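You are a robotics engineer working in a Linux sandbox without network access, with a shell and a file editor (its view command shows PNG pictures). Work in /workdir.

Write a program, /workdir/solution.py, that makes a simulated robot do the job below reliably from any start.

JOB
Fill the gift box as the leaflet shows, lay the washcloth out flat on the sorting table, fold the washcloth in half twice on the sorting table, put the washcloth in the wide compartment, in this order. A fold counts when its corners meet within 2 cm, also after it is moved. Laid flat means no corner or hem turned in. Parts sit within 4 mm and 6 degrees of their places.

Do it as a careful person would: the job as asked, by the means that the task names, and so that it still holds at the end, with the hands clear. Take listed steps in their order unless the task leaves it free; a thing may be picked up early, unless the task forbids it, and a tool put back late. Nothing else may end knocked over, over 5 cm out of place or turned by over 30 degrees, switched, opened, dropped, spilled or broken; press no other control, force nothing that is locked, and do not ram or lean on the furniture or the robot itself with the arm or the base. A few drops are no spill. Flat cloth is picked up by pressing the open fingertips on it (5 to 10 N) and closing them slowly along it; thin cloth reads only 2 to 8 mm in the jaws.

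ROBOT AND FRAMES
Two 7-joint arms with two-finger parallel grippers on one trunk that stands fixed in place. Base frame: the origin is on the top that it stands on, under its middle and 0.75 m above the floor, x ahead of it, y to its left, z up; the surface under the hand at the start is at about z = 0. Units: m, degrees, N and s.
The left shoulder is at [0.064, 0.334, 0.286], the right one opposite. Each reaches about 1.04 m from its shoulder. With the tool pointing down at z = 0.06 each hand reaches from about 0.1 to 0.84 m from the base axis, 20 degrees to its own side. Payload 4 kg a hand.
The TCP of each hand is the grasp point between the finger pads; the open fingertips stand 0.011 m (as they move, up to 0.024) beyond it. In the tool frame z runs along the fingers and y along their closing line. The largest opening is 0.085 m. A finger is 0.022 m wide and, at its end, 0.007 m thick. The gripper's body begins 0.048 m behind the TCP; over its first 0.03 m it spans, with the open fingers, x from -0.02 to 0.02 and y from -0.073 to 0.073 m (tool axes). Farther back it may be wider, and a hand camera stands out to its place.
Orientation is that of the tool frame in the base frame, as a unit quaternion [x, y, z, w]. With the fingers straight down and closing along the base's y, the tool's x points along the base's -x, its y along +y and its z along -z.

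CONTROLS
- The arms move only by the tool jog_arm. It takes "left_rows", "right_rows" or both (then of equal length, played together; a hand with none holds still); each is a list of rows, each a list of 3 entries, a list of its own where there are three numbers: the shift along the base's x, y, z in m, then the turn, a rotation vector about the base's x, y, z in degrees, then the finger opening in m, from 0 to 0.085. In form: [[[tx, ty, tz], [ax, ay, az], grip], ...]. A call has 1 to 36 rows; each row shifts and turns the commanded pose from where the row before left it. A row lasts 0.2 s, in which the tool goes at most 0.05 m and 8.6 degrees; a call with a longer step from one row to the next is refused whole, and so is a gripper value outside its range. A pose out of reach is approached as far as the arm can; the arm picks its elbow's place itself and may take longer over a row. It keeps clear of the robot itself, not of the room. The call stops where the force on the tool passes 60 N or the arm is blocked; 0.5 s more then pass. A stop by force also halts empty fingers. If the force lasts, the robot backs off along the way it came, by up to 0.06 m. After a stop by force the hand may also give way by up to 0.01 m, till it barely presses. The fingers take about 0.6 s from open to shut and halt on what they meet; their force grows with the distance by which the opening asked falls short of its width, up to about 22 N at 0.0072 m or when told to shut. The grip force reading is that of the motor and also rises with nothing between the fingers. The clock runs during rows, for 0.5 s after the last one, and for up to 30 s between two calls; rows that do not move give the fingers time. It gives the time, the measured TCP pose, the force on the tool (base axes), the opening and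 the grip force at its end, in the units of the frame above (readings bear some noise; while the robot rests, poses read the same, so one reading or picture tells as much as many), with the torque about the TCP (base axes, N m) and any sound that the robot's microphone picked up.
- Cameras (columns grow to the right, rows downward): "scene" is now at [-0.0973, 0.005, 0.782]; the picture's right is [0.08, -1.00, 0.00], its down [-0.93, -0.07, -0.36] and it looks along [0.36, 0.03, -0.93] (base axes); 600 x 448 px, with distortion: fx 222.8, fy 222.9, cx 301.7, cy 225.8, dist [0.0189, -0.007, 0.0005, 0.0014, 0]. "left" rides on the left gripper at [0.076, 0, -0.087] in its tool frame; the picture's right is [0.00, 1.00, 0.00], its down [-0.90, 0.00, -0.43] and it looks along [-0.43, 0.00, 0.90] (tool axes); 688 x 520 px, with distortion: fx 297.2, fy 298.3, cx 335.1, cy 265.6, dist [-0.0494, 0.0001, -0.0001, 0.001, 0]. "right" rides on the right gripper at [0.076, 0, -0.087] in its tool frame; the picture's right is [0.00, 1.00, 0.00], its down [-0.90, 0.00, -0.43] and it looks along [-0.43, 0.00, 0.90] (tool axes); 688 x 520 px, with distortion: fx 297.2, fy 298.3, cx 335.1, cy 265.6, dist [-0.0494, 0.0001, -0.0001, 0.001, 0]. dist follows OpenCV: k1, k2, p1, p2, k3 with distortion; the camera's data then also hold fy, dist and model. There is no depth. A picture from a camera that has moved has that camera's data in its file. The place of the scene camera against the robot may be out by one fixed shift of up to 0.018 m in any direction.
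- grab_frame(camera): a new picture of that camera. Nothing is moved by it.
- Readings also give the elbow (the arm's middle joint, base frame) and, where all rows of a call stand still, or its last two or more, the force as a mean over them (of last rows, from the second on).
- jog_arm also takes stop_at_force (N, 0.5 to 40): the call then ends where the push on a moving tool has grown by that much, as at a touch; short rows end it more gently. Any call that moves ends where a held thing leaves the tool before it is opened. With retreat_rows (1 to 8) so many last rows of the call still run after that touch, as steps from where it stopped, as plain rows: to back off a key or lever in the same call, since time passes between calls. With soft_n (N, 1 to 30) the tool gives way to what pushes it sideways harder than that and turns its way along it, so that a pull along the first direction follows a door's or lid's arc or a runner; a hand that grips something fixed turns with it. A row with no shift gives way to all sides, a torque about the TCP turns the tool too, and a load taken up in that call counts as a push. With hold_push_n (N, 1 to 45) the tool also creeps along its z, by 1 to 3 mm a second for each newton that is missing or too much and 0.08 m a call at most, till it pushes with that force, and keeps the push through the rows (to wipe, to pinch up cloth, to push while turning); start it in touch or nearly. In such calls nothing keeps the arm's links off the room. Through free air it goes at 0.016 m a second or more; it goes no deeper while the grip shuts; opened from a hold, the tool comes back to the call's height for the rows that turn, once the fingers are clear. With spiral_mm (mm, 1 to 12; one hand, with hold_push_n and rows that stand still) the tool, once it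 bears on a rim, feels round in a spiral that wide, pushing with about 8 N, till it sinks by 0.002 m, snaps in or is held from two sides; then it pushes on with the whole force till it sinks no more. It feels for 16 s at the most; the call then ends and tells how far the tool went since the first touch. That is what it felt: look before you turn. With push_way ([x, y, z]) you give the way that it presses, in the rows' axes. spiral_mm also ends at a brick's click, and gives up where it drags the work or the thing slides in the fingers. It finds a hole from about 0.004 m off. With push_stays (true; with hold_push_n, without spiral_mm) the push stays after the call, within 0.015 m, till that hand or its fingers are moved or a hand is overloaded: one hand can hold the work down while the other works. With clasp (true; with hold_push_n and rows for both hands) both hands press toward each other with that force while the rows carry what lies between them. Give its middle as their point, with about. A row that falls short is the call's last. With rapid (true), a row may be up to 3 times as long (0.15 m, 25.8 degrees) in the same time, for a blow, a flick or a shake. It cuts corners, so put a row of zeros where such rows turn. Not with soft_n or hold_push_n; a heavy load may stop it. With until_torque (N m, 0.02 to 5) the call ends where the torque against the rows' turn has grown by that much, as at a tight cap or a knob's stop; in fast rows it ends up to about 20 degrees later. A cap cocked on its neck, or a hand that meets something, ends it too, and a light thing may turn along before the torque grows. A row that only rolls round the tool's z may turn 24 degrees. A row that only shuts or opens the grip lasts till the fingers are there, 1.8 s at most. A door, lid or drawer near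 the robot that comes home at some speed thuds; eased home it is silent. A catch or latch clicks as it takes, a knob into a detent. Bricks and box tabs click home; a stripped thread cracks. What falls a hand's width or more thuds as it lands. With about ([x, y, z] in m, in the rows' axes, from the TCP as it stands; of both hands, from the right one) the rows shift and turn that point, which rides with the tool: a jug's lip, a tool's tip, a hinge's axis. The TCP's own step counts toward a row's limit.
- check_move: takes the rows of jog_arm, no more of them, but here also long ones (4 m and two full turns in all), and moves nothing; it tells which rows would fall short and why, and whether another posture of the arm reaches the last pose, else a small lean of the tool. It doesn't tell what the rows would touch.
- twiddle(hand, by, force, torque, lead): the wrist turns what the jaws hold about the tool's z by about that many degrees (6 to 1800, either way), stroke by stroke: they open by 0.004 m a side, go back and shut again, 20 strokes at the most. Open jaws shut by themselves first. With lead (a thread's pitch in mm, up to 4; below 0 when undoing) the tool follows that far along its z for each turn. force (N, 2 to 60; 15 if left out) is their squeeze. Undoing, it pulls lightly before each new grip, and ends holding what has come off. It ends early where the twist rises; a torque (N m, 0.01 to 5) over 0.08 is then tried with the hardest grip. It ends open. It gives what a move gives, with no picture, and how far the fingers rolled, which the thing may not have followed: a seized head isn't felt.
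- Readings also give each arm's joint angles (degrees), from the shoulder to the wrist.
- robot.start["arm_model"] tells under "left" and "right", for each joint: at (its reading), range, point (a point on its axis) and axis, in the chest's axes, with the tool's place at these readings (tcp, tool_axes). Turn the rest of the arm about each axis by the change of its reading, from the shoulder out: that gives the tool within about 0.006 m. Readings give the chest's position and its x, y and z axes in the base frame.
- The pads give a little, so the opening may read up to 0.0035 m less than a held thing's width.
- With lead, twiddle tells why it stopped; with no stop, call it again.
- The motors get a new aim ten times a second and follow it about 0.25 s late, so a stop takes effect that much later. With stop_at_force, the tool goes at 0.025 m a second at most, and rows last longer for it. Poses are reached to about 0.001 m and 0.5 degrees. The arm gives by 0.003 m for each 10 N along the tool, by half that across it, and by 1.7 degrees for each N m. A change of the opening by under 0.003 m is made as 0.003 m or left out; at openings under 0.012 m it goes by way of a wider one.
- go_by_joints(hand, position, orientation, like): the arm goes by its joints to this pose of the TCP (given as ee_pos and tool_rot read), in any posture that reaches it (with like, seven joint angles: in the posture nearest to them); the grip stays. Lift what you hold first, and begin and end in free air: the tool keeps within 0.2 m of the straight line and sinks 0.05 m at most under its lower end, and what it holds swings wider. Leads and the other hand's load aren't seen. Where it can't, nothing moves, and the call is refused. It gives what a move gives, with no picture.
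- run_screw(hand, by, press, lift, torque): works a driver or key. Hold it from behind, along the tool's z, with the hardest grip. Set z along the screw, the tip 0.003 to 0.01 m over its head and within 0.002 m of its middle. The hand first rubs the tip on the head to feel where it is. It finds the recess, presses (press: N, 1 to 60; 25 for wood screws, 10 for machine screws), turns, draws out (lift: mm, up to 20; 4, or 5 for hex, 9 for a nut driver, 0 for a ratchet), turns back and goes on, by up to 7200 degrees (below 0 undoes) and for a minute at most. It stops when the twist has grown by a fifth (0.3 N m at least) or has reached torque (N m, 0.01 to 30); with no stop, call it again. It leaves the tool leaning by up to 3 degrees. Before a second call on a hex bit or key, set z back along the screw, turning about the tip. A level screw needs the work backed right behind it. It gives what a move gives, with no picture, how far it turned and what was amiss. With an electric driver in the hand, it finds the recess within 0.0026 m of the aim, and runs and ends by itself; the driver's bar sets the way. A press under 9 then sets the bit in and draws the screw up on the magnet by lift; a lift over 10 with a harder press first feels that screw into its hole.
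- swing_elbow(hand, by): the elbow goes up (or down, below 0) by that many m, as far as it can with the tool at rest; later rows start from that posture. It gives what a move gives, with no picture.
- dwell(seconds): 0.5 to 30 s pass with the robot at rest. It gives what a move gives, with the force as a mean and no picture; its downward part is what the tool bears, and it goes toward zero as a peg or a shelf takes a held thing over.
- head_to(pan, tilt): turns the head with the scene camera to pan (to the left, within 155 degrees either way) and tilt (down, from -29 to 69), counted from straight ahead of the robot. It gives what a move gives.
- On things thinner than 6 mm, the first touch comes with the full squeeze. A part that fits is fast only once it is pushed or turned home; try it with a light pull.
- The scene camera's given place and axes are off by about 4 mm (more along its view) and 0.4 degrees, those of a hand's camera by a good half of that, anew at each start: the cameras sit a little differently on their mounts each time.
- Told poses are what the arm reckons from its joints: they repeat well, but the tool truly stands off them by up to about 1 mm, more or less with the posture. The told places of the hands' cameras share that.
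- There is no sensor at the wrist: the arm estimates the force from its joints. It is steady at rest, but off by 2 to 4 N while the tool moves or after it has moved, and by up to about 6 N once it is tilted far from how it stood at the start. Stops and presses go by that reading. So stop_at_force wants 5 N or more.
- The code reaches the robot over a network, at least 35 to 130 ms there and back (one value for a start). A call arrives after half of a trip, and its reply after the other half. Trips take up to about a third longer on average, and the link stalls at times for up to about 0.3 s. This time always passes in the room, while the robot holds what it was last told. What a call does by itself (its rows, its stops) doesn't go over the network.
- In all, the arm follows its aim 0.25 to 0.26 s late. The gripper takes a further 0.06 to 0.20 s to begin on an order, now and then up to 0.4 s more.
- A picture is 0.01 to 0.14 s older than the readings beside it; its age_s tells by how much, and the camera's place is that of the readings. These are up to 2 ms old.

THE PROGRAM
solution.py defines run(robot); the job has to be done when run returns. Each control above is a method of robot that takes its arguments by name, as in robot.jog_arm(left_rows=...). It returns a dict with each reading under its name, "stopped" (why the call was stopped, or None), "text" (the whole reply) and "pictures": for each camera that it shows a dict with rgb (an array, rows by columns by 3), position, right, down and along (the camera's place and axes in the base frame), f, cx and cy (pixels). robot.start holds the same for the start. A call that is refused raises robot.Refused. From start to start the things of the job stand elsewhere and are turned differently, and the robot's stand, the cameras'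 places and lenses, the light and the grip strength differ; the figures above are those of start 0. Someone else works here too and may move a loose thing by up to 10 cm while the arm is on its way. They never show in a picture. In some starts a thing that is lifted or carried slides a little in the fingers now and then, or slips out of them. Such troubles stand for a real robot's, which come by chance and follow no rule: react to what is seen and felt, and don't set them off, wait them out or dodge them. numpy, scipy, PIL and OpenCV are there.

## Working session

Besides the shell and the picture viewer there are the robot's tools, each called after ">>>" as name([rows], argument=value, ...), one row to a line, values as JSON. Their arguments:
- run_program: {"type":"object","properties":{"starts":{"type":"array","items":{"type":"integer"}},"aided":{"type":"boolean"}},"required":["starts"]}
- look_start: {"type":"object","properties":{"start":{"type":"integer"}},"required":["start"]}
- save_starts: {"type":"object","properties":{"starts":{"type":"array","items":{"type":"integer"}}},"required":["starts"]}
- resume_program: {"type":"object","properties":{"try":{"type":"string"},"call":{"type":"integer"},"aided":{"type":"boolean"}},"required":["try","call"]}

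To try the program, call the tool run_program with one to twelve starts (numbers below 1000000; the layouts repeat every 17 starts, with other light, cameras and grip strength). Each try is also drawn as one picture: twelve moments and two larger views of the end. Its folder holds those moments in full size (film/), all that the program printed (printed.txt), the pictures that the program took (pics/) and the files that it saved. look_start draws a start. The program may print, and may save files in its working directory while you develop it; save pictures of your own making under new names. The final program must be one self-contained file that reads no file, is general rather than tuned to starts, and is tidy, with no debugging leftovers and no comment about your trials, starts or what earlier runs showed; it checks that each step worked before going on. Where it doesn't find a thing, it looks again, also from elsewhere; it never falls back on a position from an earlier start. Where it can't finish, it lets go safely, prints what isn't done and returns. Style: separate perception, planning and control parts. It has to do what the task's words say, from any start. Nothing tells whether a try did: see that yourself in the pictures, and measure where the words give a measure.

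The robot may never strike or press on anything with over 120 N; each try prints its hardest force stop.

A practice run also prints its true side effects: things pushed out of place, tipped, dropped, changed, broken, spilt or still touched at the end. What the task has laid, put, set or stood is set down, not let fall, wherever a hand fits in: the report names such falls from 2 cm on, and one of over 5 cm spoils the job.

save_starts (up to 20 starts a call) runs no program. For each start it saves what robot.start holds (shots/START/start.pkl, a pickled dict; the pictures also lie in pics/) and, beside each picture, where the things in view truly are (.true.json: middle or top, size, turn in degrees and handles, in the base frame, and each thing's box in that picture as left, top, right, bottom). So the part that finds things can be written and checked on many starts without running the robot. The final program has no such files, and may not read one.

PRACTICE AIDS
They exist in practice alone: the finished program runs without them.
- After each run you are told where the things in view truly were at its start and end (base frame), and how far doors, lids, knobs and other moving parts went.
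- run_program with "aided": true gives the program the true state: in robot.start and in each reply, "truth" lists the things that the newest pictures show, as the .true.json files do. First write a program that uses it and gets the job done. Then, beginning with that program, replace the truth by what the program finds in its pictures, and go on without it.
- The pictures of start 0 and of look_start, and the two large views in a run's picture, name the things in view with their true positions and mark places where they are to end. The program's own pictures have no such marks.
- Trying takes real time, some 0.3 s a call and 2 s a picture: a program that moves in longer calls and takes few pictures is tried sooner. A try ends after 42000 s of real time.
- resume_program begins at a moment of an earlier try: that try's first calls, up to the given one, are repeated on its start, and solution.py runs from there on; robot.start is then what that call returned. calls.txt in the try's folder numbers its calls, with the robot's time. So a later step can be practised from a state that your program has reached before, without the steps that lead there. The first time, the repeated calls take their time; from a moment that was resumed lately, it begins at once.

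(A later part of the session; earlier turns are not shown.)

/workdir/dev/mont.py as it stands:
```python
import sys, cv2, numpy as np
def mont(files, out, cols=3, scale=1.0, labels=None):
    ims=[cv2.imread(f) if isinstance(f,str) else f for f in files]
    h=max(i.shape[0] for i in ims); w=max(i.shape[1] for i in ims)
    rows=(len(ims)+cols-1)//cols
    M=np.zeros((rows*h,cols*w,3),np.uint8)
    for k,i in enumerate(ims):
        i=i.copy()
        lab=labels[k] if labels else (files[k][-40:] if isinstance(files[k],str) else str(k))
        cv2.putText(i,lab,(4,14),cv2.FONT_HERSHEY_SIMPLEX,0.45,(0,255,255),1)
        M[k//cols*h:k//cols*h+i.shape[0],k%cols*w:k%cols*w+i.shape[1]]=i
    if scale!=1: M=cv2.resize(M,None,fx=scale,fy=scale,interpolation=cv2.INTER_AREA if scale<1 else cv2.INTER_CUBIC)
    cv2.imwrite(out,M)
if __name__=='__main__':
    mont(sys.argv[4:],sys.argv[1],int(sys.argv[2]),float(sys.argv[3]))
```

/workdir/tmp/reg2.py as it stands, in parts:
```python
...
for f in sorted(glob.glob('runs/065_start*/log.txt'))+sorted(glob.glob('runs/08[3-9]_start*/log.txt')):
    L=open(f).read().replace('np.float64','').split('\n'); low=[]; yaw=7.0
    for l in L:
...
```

>>> resume_program(try="085_start127", call=122, aided=true)

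```text
start 127: the program ran to its end; ended at 265 s after 20 calls; force stops 0; side effects: none; picture: runs/089_start127/film.png
truly, at the start (base frame, m): long strip middle [0.566, -0.481, 0.028], turned -45.0 degrees; short strip middle [0.495, -0.552, 0.028], turned -45.0 degrees; short strip middle [0.53, -0.516, 0.028], turned -45.0 degrees; pink jar middle [0.453, -0.598, 0.04], turned -7.0 degrees; yellow jar middle [0.453, -0.704, 0.04], turned -57.0 degrees; green jar middle [0.4, -0.544, 0.04], turned -32.0 degrees; purple jar middle [0.346, -0.598, 0.04], turned -107.0 degrees; orange jar middle [0.506, -0.651, 0.04], turned 18.0 degrees; blue jar middle [0.4, -0.651, 0.04], turned -82.0 degrees; washcloth middle [0.035, -0.143, 0.021], its own corners [[0.072, -0.173, 0.003], [0.021, -0.069, 0.006], [-0.032, -0.168, 0.031], [0.06, -0.244, 0.003]], 29% lying open; sorting table top [0.362, -0.189, 0.0], turned -45.0 degrees; wide compartment top [0.365, -0.381, 0.01], turned -45.0 degrees; gift leaflet middle [0.406, -0.056, 0.133], turned -34.0 degrees; gift box middle [0.327, -0.419, 0.031], turned -45.0 degrees; gift board middle [0.407, -0.499, 0.01], turned -45.0 degrees
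truly, at the end (base frame, m): long strip middle [0.566, -0.481, 0.028], turned -45.0 degrees; short strip middle [0.495, -0.552, 0.028], turned -45.0 degrees; short strip middle [0.53, -0.516, 0.028], turned -45.0 degrees; pink jar middle [0.453, -0.597, 0.04], turned -7.0 degrees; green jar middle [0.4, -0.544, 0.04], turned -32.0 degrees; purple jar middle [0.346, -0.598, 0.04], turned -107.0 degrees; orange jar middle [0.506, -0.651, 0.04], turned 18.0 degrees; washcloth middle [0.345, -0.368, 0.024], its own corners [[0.354, -0.28, 0.028], [0.341, -0.288, 0.016], [0.356, -0.286, 0.05], [0.352, -0.277, 0.033]], 25% lying open; sorting table top [0.362, -0.189, 0.0], turned -45.0 degrees; wide compartment top [0.365, -0.382, 0.01], turned -45.0 degrees; gift box middle [0.328, -0.419, 0.031], turned -45.0 degrees; gift board middle [0.407, -0.498, 0.01], turned -45.0 degrees; gift leaflet middle [0.424, -0.036, 0.133], turned -38.0 degrees
truly, parts that move: left drawer of the table slides from 0 (shut) to 310 (open) mm: 0 at the start, 0 to 0 on the way, 0 at the end
```

>>> resume_program(try="065_start125", call=111, aided=true)

```text
start 125: the program ran to its end; ended at 253 s after 20 calls; force stops 0; side effects: none; picture: runs/090_start125/film.png
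truly, at the start (base frame, m): long strip middle [0.566, -0.481, 0.028], turned -45.0 degrees; short strip middle [0.495, -0.551, 0.028], turned -45.0 degrees; short strip middle [0.531, -0.516, 0.028], turned -45.0 degrees; pink jar middle [0.453, -0.597, 0.04], turned -7.0 degrees; yellow jar middle [0.468, -0.716, 0.04], turned 130.0 degrees; green jar middle [0.4, -0.544, 0.04], turned -32.0 degrees; purple jar middle [0.347, -0.598, 0.04], turned -107.0 degrees; orange jar middle [0.507, -0.65, 0.04], turned 18.0 degrees; blue jar middle [0.4, -0.651, 0.04], turned -82.0 degrees; washcloth middle [0.132, -0.18, 0.022], its own corners [[0.159, -0.218, 0.003], [0.134, -0.101, 0.007], [0.063, -0.196, 0.032], [0.135, -0.285, 0.003]], 27% lying open; sorting table top [0.362, -0.189, 0.0], turned -45.0 degrees; wide compartment top [0.365, -0.381, 0.01], turned -45.0 degrees; gift leaflet middle [0.423, -0.079, 0.133], turned -38.0 degrees; gift board middle [0.407, -0.498, 0.01], turned -45.0 degrees; gift box middle [0.328, -0.419, 0.031], turned -45.0 degrees
truly, at the end (base frame, m): long strip middle [0.566, -0.481, 0.028], turned -45.0 degrees; short strip middle [0.495, -0.551, 0.028], turned -45.0 degrees; short strip middle [0.531, -0.516, 0.028], turned -45.0 degrees; pink jar middle [0.454, -0.597, 0.04], turned -7.0 degrees; yellow jar middle [0.468, -0.716, 0.04], turned 130.0 degrees; green jar middle [0.4, -0.544, 0.04], turned -32.0 degrees; purple jar middle [0.347, -0.598, 0.04], turned -107.0 degrees; orange jar middle [0.507, -0.65, 0.04], turned 18.0 degrees; blue jar middle [0.4, -0.651, 0.04], turned -82.0 degrees; washcloth middle [0.352, -0.365, 0.026], its own corners [[0.308, -0.328, 0.097], [0.283, -0.332, 0.087], [0.4, -0.314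, 0.029], [0.388, -0.302, 0.013]], 29% lying open; sorting table top [0.362, -0.189, 0.0], turned -45.0 degrees; wide compartment top [0.365, -0.381, 0.01], turned -45.0 degrees; gift box middle [0.328, -0.419, 0.031], turned -45.0 degrees; gift board middle [0.407, -0.498, 0.01], turned -45.0 degrees; gift leaflet middle [0.443, -0.062, 0.133], turned -42.0 degrees
truly, parts that move: left drawer of the table slides from 0 (shut) to 310 (open) mm: 0 at the start, 0 to 0 on the way, 0 at the end
```

>>> resume_program(try="065_start130", call=175, aided=true)

```text
start 130: the program ran to its end; ended at 370 s after 20 calls; force stops 0; side effects: none; picture: runs/091_start130/film.png
truly, at the start (base frame, m): long strip middle [0.566, -0.481, 0.028], turned -45.0 degrees; short strip middle [0.495, -0.551, 0.028], turned -45.0 degrees; short strip middle [0.531, -0.516, 0.028], turned -45.0 degrees; pink jar middle [0.453, -0.597, 0.04], turned -7.0 degrees; yellow jar middle [0.453, -0.704, 0.04], turned -57.0 degrees; green jar middle [0.4, -0.544, 0.04], turned -32.0 degrees; purple jar middle [0.347, -0.598, 0.04], turned -107.0 degrees; orange jar middle [0.525, -0.655, 0.04], turned -140.0 degrees; blue jar middle [0.4, -0.651, 0.04], turned -82.0 degrees; washcloth middle [0.112, -0.118, 0.021], its own corners [[0.148, -0.15, 0.003], [0.105, -0.043, 0.007], [0.041, -0.136, 0.032], [0.122, -0.224, 0.003]], 28% lying open; sorting table top [0.362, -0.189, 0.0], turned -45.0 degrees; wide compartment top [0.365, -0.381, 0.01], turned -45.0 degrees; gift leaflet middle [0.394, -0.023, 0.133], turned -41.0 degrees; gift board middle [0.407, -0.498, 0.01], turned -45.0 degrees; gift box middle [0.328, -0.419, 0.031], turned -45.0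 degrees; teal t-shirt middle [0.607, -0.788, 0.037], its own corners (two of the hem, then the upper outer ends) [[0.662, -0.845, 0.002], [0.603, -0.801, 0.001], [0.638, -0.688, 0.001], [0.586, -0.885, 0.001]], the middle of its top edge [0.557, -0.72, 0.005], 19% lying open
truly, at the end (base frame, m): long strip middle [0.566, -0.481, 0.028], turned -45.0 degrees; short strip middle [0.495, -0.551, 0.028], turned -45.0 degrees; short strip middle [0.531, -0.516, 0.028], turned -45.0 degrees; pink jar middle [0.453, -0.597, 0.04], turned -7.0 degrees; green jar middle [0.4, -0.544, 0.04], turned -32.0 degrees; purple jar middle [0.347, -0.598, 0.04], turned -107.0 degrees; orange jar middle [0.525, -0.655, 0.04], turned -140.0 degrees; washcloth middle [0.344, -0.37, 0.023], its own corners [[0.351, -0.279, 0.018], [0.345, -0.284, 0.013], [0.343, -0.291, 0.048], [0.351, -0.279, 0.024]], 26% lying open; sorting table top [0.362, -0.189, 0.0], turned -45.0 degrees; wide compartment top [0.365, -0.381, 0.01], turned -45.0 degrees; gift box middle [0.328, -0.419, 0.031], turned -45.0 degrees; gift board middle [0.407, -0.498, 0.01], turned -45.0 degrees; gift leaflet middle [0.395, -0.023, 0.133], turned -41.0 degrees
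truly, parts that move: left drawer of the table slides from 0 (shut) to 310 (open) mm: 0 at the start, 0 to 0 on the way, 0 at the end
```

>>> resume_program(try="085_start127", call=122, aided=true)

```text
start 127: the program ran to its end; ended at 268 s after 20 calls; force stops 0; side effects: none; picture: runs/092_start127/film.png
truly, at the start (base frame, m): long strip middle [0.566, -0.481, 0.028], turned -45.0 degrees; short strip middle [0.495, -0.552, 0.028], turned -45.0 degrees; short strip middle [0.53, -0.516, 0.028], turned -45.0 degrees; pink jar middle [0.453, -0.598, 0.04], turned -7.0 degrees; yellow jar middle [0.453, -0.704, 0.04], turned -57.0 degrees; green jar middle [0.4, -0.544, 0.04], turned -32.0 degrees; purple jar middle [0.346, -0.598, 0.04], turned -107.0 degrees; orange jar middle [0.506, -0.651, 0.04], turned 18.0 degrees; blue jar middle [0.4, -0.651, 0.04], turned -82.0 degrees; washcloth middle [0.035, -0.143, 0.021], its own corners [[0.072, -0.173, 0.003], [0.021, -0.069, 0.006], [-0.032, -0.168, 0.031], [0.06, -0.244, 0.003]], 29% lying open; sorting table top [0.362, -0.189, 0.0], turned -45.0 degrees; wide compartment top [0.365, -0.381, 0.01], turned -45.0 degrees; gift leaflet middle [0.406, -0.056, 0.133], turned -34.0 degrees; gift box middle [0.327, -0.419, 0.031], turned -45.0 degrees; gift board middle [0.407, -0.499, 0.01], turned -45.0 degrees
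truly, at the end (base frame, m): long strip middle [0.566, -0.481, 0.028], turned -45.0 degrees; short strip middle [0.495, -0.552, 0.028], turned -45.0 degrees; short strip middle [0.53, -0.516, 0.028], turned -45.0 degrees; pink jar middle [0.453, -0.597, 0.04], turned -8.0 degrees; green jar middle [0.4, -0.544, 0.04], turned -33.0 degrees; purple jar middle [0.346, -0.598, 0.04], turned -108.0 degrees; orange jar middle [0.506, -0.651, 0.04], turned 17.0 degrees; washcloth middle [0.348, -0.354, 0.032], its own corners [[0.356, -0.274, 0.034], [0.343, -0.284, 0.013], [0.342, -0.281, 0.065], [0.353, -0.274, 0.04]], 19% lying open; sorting table top [0.362, -0.189, 0.0], turned -45.0 degrees; wide compartment top [0.364, -0.381, 0.01], turned -45.0 degrees; gift box middle [0.326, -0.419, 0.031], turned -45.0 degrees; gift board middle [0.407, -0.498, 0.01], turned -45.0 degrees; gift leaflet middle [0.424, -0.036, 0.133], turned -38.0 degrees
truly, parts that move: left drawer of the table slides from 0 (shut) to 310 (open) mm: 0 at the start, 0 to 0 on the way, 0 at the end
```

>>> resume_program(try="065_start125", call=111, aided=true)

```text
start 125: the program ran to its end; ended at 254 s after 20 calls; force stops 0; side effects: none; picture: runs/093_start125/film.png
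truly, at the start (base frame, m): long strip middle [0.566, -0.481, 0.028], turned -45.0 degrees; short strip middle [0.495, -0.551, 0.028], turned -45.0 degrees; short strip middle [0.531, -0.516, 0.028], turned -45.0 degrees; pink jar middle [0.453, -0.597, 0.04], turned -7.0 degrees; yellow jar middle [0.468, -0.716, 0.04], turned 130.0 degrees; green jar middle [0.4, -0.544, 0.04], turned -32.0 degrees; purple jar middle [0.347, -0.598, 0.04], turned -107.0 degrees; orange jar middle [0.507, -0.65, 0.04], turned 18.0 degrees; blue jar middle [0.4, -0.651, 0.04], turned -82.0 degrees; washcloth middle [0.132, -0.18, 0.022], its own corners [[0.159, -0.218, 0.003], [0.134, -0.101, 0.007], [0.063, -0.196, 0.032], [0.135, -0.285, 0.003]], 27% lying open; sorting table top [0.362, -0.189, 0.0], turned -45.0 degrees; wide compartment top [0.365, -0.381, 0.01], turned -45.0 degrees; gift leaflet middle [0.423, -0.079, 0.133], turned -38.0 degrees; gift board middle [0.407, -0.498, 0.01], turned -45.0 degrees; gift box middle [0.328, -0.419, 0.031], turned -45.0 degrees
truly, at the end (base frame, m): long strip middle [0.566, -0.481, 0.028], turned -45.0 degrees; short strip middle [0.495, -0.551, 0.028], turned -45.0 degrees; short strip middle [0.531, -0.516, 0.028], turned -45.0 degrees; pink jar middle [0.454, -0.597, 0.04], turned -7.0 degrees; yellow jar middle [0.468, -0.716, 0.04], turned 130.0 degrees; green jar middle [0.4, -0.544, 0.04], turned -32.0 degrees; purple jar middle [0.347, -0.598, 0.04], turned -107.0 degrees; orange jar middle [0.507, -0.65, 0.04], turned 18.0 degrees; blue jar middle [0.4, -0.651, 0.04], turned -82.0 degrees; washcloth middle [0.349, -0.366, 0.024], its own corners [[0.358, -0.276, 0.03], [0.347, -0.283, 0.013], [0.359, -0.291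, 0.05], [0.355, -0.276, 0.035]], 26% lying open; sorting table top [0.362, -0.189, 0.0], turned -45.0 degrees; wide compartment top [0.366, -0.382, 0.01], turned -45.0 degrees; gift box middle [0.329, -0.42, 0.031], turned -45.0 degrees; gift board middle [0.407, -0.498, 0.01], turned -45.0 degrees; gift leaflet middle [0.443, -0.062, 0.133], turned -42.0 degrees
truly, parts that move: left drawer of the table slides from 0 (shut) to 310 (open) mm: 0 at the start, 0 to 0 on the way, 0 at the end
```

>>> resume_program(try="065_start130", call=175, aided=true)

```text
start 130: the program ran to its end; ended at 369 s after 20 calls; force stops 0; side effects: none; picture: runs/094_start130/film.png
truly, at the start (base frame, m): long strip middle [0.566, -0.481, 0.028], turned -45.0 degrees; short strip middle [0.495, -0.551, 0.028], turned -45.0 degrees; short strip middle [0.531, -0.516, 0.028], turned -45.0 degrees; pink jar middle [0.453, -0.597, 0.04], turned -7.0 degrees; yellow jar middle [0.453, -0.704, 0.04], turned -57.0 degrees; green jar middle [0.4, -0.544, 0.04], turned -32.0 degrees; purple jar middle [0.347, -0.598, 0.04], turned -107.0 degrees; orange jar middle [0.525, -0.655, 0.04], turned -140.0 degrees; blue jar middle [0.4, -0.651, 0.04], turned -82.0 degrees; washcloth middle [0.112, -0.118, 0.021], its own corners [[0.148, -0.15, 0.003], [0.105, -0.043, 0.007], [0.041, -0.136, 0.032], [0.122, -0.224, 0.003]], 28% lying open; sorting table top [0.362, -0.189, 0.0], turned -45.0 degrees; wide compartment top [0.365, -0.381, 0.01], turned -45.0 degrees; gift leaflet middle [0.394, -0.023, 0.133], turned -41.0 degrees; gift board middle [0.407, -0.498, 0.01], turned -45.0 degrees; gift box middle [0.328, -0.419, 0.031], turned -45.0 degrees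; teal t-shirt middle [0.607, -0.788, 0.037], its own corners (two of the hem, then the upper outer ends) [[0.662, -0.845, 0.002], [0.603, -0.801, 0.001], [0.638, -0.688, 0.001], [0.586, -0.885, 0.001]], the middle of its top edge [0.557, -0.72, 0.005], 19% lying open
truly, at the end (base frame, m): long strip middle [0.566, -0.481, 0.028], turned -45.0 degrees; short strip middle [0.495, -0.551, 0.028], turned -45.0 degrees; short strip middle [0.531, -0.516, 0.028], turned -45.0 degrees; pink jar middle [0.453, -0.597, 0.04], turned -7.0 degrees; green jar middle [0.4, -0.544, 0.04], turned -32.0 degrees; purple jar middle [0.347, -0.598, 0.04], turned -107.0 degrees; orange jar middle [0.525, -0.655, 0.04], turned -140.0 degrees; washcloth middle [0.349, -0.365, 0.024], its own corners [[0.359, -0.274, 0.018], [0.353, -0.278, 0.013], [0.348, -0.287, 0.048], [0.36, -0.274, 0.025]], 25% lying open; sorting table top [0.362, -0.189, 0.0], turned -45.0 degrees; wide compartment top [0.366, -0.382, 0.01], turned -45.0 degrees; gift box middle [0.328, -0.42, 0.031], turned -45.0 degrees; gift board middle [0.407, -0.498, 0.01], turned -45.0 degrees; gift leaflet middle [0.395, -0.023, 0.133], turned -41.0 degrees
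truly, parts that move: left drawer of the table slides from 0 (shut) to 310 (open) mm: 0 at the start, 0 to 0 on the way, 0 at the end
```

```bash
cd /workdir; for d in runs/089* runs/09*; do echo "== $d"; grep -v -E "strip|box \(|Pinch|table|end " $d/log.txt | sed -E 's/np.float64//g; s/ +/ /g' | cut -c1-220; done
```

```text
== runs/089_start127
[0] {'run': '065_start127', 'aside': 0.015, 'dv': -0.008}
[2] pinched right z 0.0097 op 0.0088 gf 42.5 lean [-5. -6. 0.] c2:104mm
[3] STOWED ('gap3d 0.033 xy 0.027 top 0.048', [[0, 0, 17], [-18, 20, 15], [-19, 14, 19], [-16, 22, 36]]) [-0.062, 0.115, 0.022]
[3] stack [-0.066 0.118] [0.148 0.143]
[4] TUCKED 0.005 ('gap3d 0.037 xy 0.016 top 0.050', [[0, 0, 16], [-15, 2, 28], [-16, -1, 33], [-13, 8, 50]]) [-0.081, 0.113, 0.032] [0.141 0.148]
== runs/090_start125
[0] {'run': '065_start125', 'aside': 0.015, 'dv': -0.008}
[2] pinched right z 0.0091 op 0.0068 gf 22.7 lean [-5. -6. 0.] c2:100mm
[3] STOWED ('gap3d 0.021 xy 0.019 top 0.070', [[0, 0, 3], [-18, -6, 13], [-100, 60, 34], [-100, 79, 38]]) [-0.089, 0.081, 0.022]
[3] stack [-0.118 0.156] [0.202 0.18 ]
[4] TUCKED 0.005 ('gap3d 0.028 xy 0.026 top 0.097', [[0, 0, 87], [-21, 14, 97], [-98, 50, 13], [-98, 67, 29]]) [-0.059, 0.083, 0.056] [0.202 0.157]
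== runs/091_start130
[0] {'run': '065_start130', 'aside': 0.015, 'dv': -0.008}
[2] pinched right z 0.0095 op 0.0076 gf 40.6 lean [-5. -6. 0.] c2:103mm
[3] STOWED ('gap3d 0.026 xy 0.015 top 0.050', [[0, 0, 13], [-6, -4, 17], [-7, -4, 23], [1, 9, 37]]) [-0.068, 0.112, 0.022]
[3] stack [-0.066 0.115] [0.136 0.143]
[4] TUCKED 0.005 ('gap3d 0.036 xy 0.014 top 0.049', [[0, 0, 13], [-8, -1, 18], [-8, -1, 24], [6, 4, 48]]) [-0.082, 0.111, 0.026] [0.138 0.148]
== runs/092_start127
[0] {'run': '065_start127', 'aside': 0.035, 'dv': -0.01, 'lean': 16, 'd': 0.04}
[2] pinched right z 0.0104 op 0.0096 gf 43.6 lean [-10. -12. 0.] c2:89mm
[3] STOWED ('gap3d 0.023 xy 0.018 top 0.057', [[0, 0, 15], [-13, 11, 14], [-15, 10, 20], [-6, 11, 34]]) [-0.053, 0.117, 0.021]
[3] stack [-0.051 0.12 ] [0.149 0.117]
[4] TUCKED 0.005 ('gap3d 0.052 xy 0.016 top 0.071', [[0, 0, 13], [-16, 1, 34], [-14, -1, 40], [-1, -2, 65]]) [-0.084, 0.116, 0.038] [0.149 0.124]
== runs/093_start125
[0] {'run': '065_start125', 'aside': 0.035, 'dv': -0.01, 'lean': 16, 'd': 0.04}
[2] pinched right z 0.0086 op 0.0085 gf 41.8 lean [-8. -9. 0.] c2:91mm
[3] STOWED ('gap3d 0.038 xy 0.027 top 0.049', [[0, 0, 13], [-14, 16, 17], [-12, 13, 22], [-6, 27, 39]]) [-0.067, 0.117, 0.023]
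[3] stack [-0.071 0.12 ] [0.148 0.143]
[4] TUCKED 0.005 ('gap3d 0.040 xy 0.016 top 0.050', [[0, 0, 13], [-13, 3, 30], [-11, 1, 35], [-4, 15, 50]]) [-0.08, 0.116, 0.032] [0.139 0.15 ]
== runs/094_start130
[0] {'run': '065_start130', 'aside': 0.035, 'dv': -0.01, 'lean': 16, 'd': 0.04}
[2] pinched right z 0.0102 op 0.0084 gf 41.4 lean [-10. -13. 0.] c2:92mm
[3] STOWED ('gap3d 0.028 xy 0.018 top 0.046', [[0, 0, 13], [-7, 1, 17], [-7, 3, 23], [5, 14, 37]]) [-0.064, 0.122, 0.022]
[3] stack [-0.063 0.125] [0.14 0.145]
[4] TUCKED 0.005 ('gap3d 0.037 xy 0.018 top 0.048', [[0, 0, 13], [-7, 1, 18], [-8, 1, 25], [10, 4, 48]]) [-0.082, 0.12, 0.026] [0.139 0.148]
```

View /workdir/tmp/m.jpg

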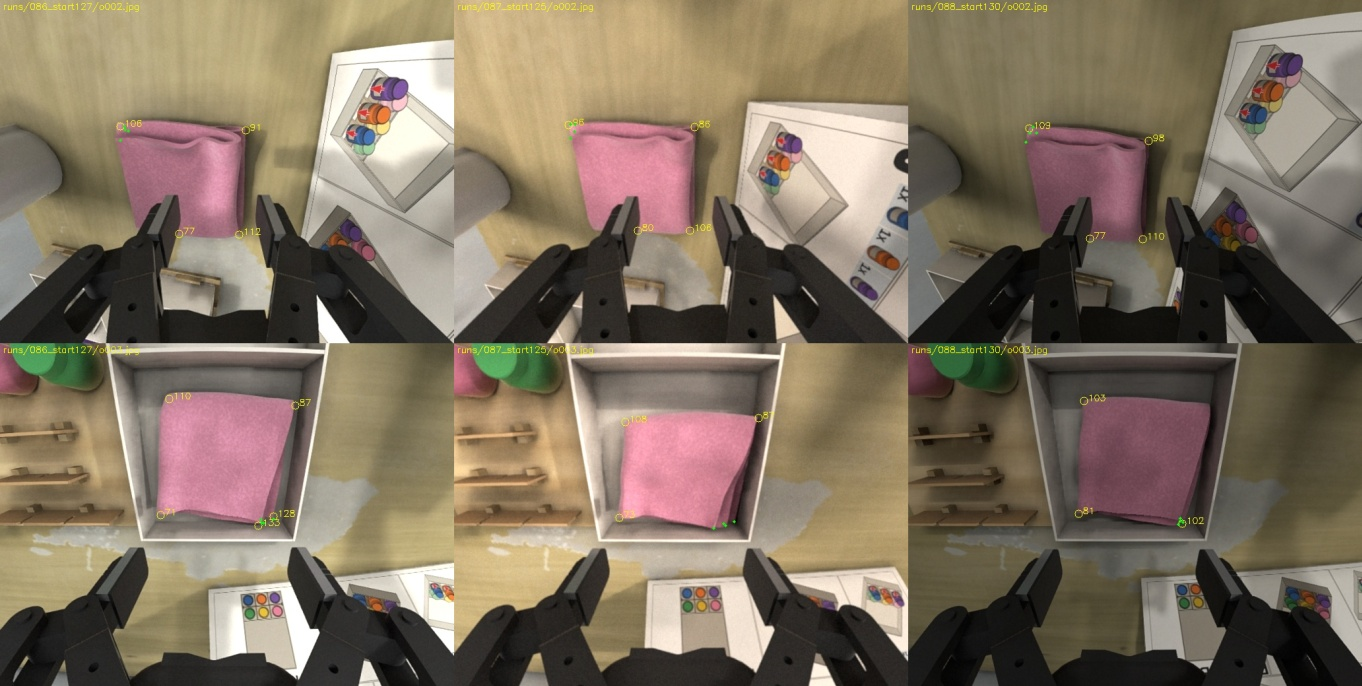

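```bash
cd /workdir; python3 dev/mont.py tmp/m.jpg 3 0.66 runs/092*/o003.jpg runs/092*/o004.jpg runs/090*/o003.jpg runs/089*/o004.jpg runs/093*/o004.jpg runs/094*/o004.jpg; cat runs/090*/calls.txt | tail -22 | cut -c1-200
```

```text
110 207.6 s jog_arm
111 207.7 s grab_frame
112 209.0 s jog_arm
113 209.1 s grab_frame
114 212.7 s jog_arm
115 218.1 s jog_arm
116 218.2 s grab_frame
117 219.3 s jog_arm
118 221.8 s jog_arm
119 224.3 s jog_arm
120 226.7 s jog_arm
121 230.5 s jog_arm
122 233.9 s jog_arm
123 235.7 s jog_arm
124 241.1 s jog_arm
125 241.2 s grab_frame
126 244.3 s jog_arm
127 245.7 s jog_arm
128 247.5 s jog_arm
129 249.5 s jog_arm
130 252.5 s jog_arm
131 252.6 s grab_frame
```

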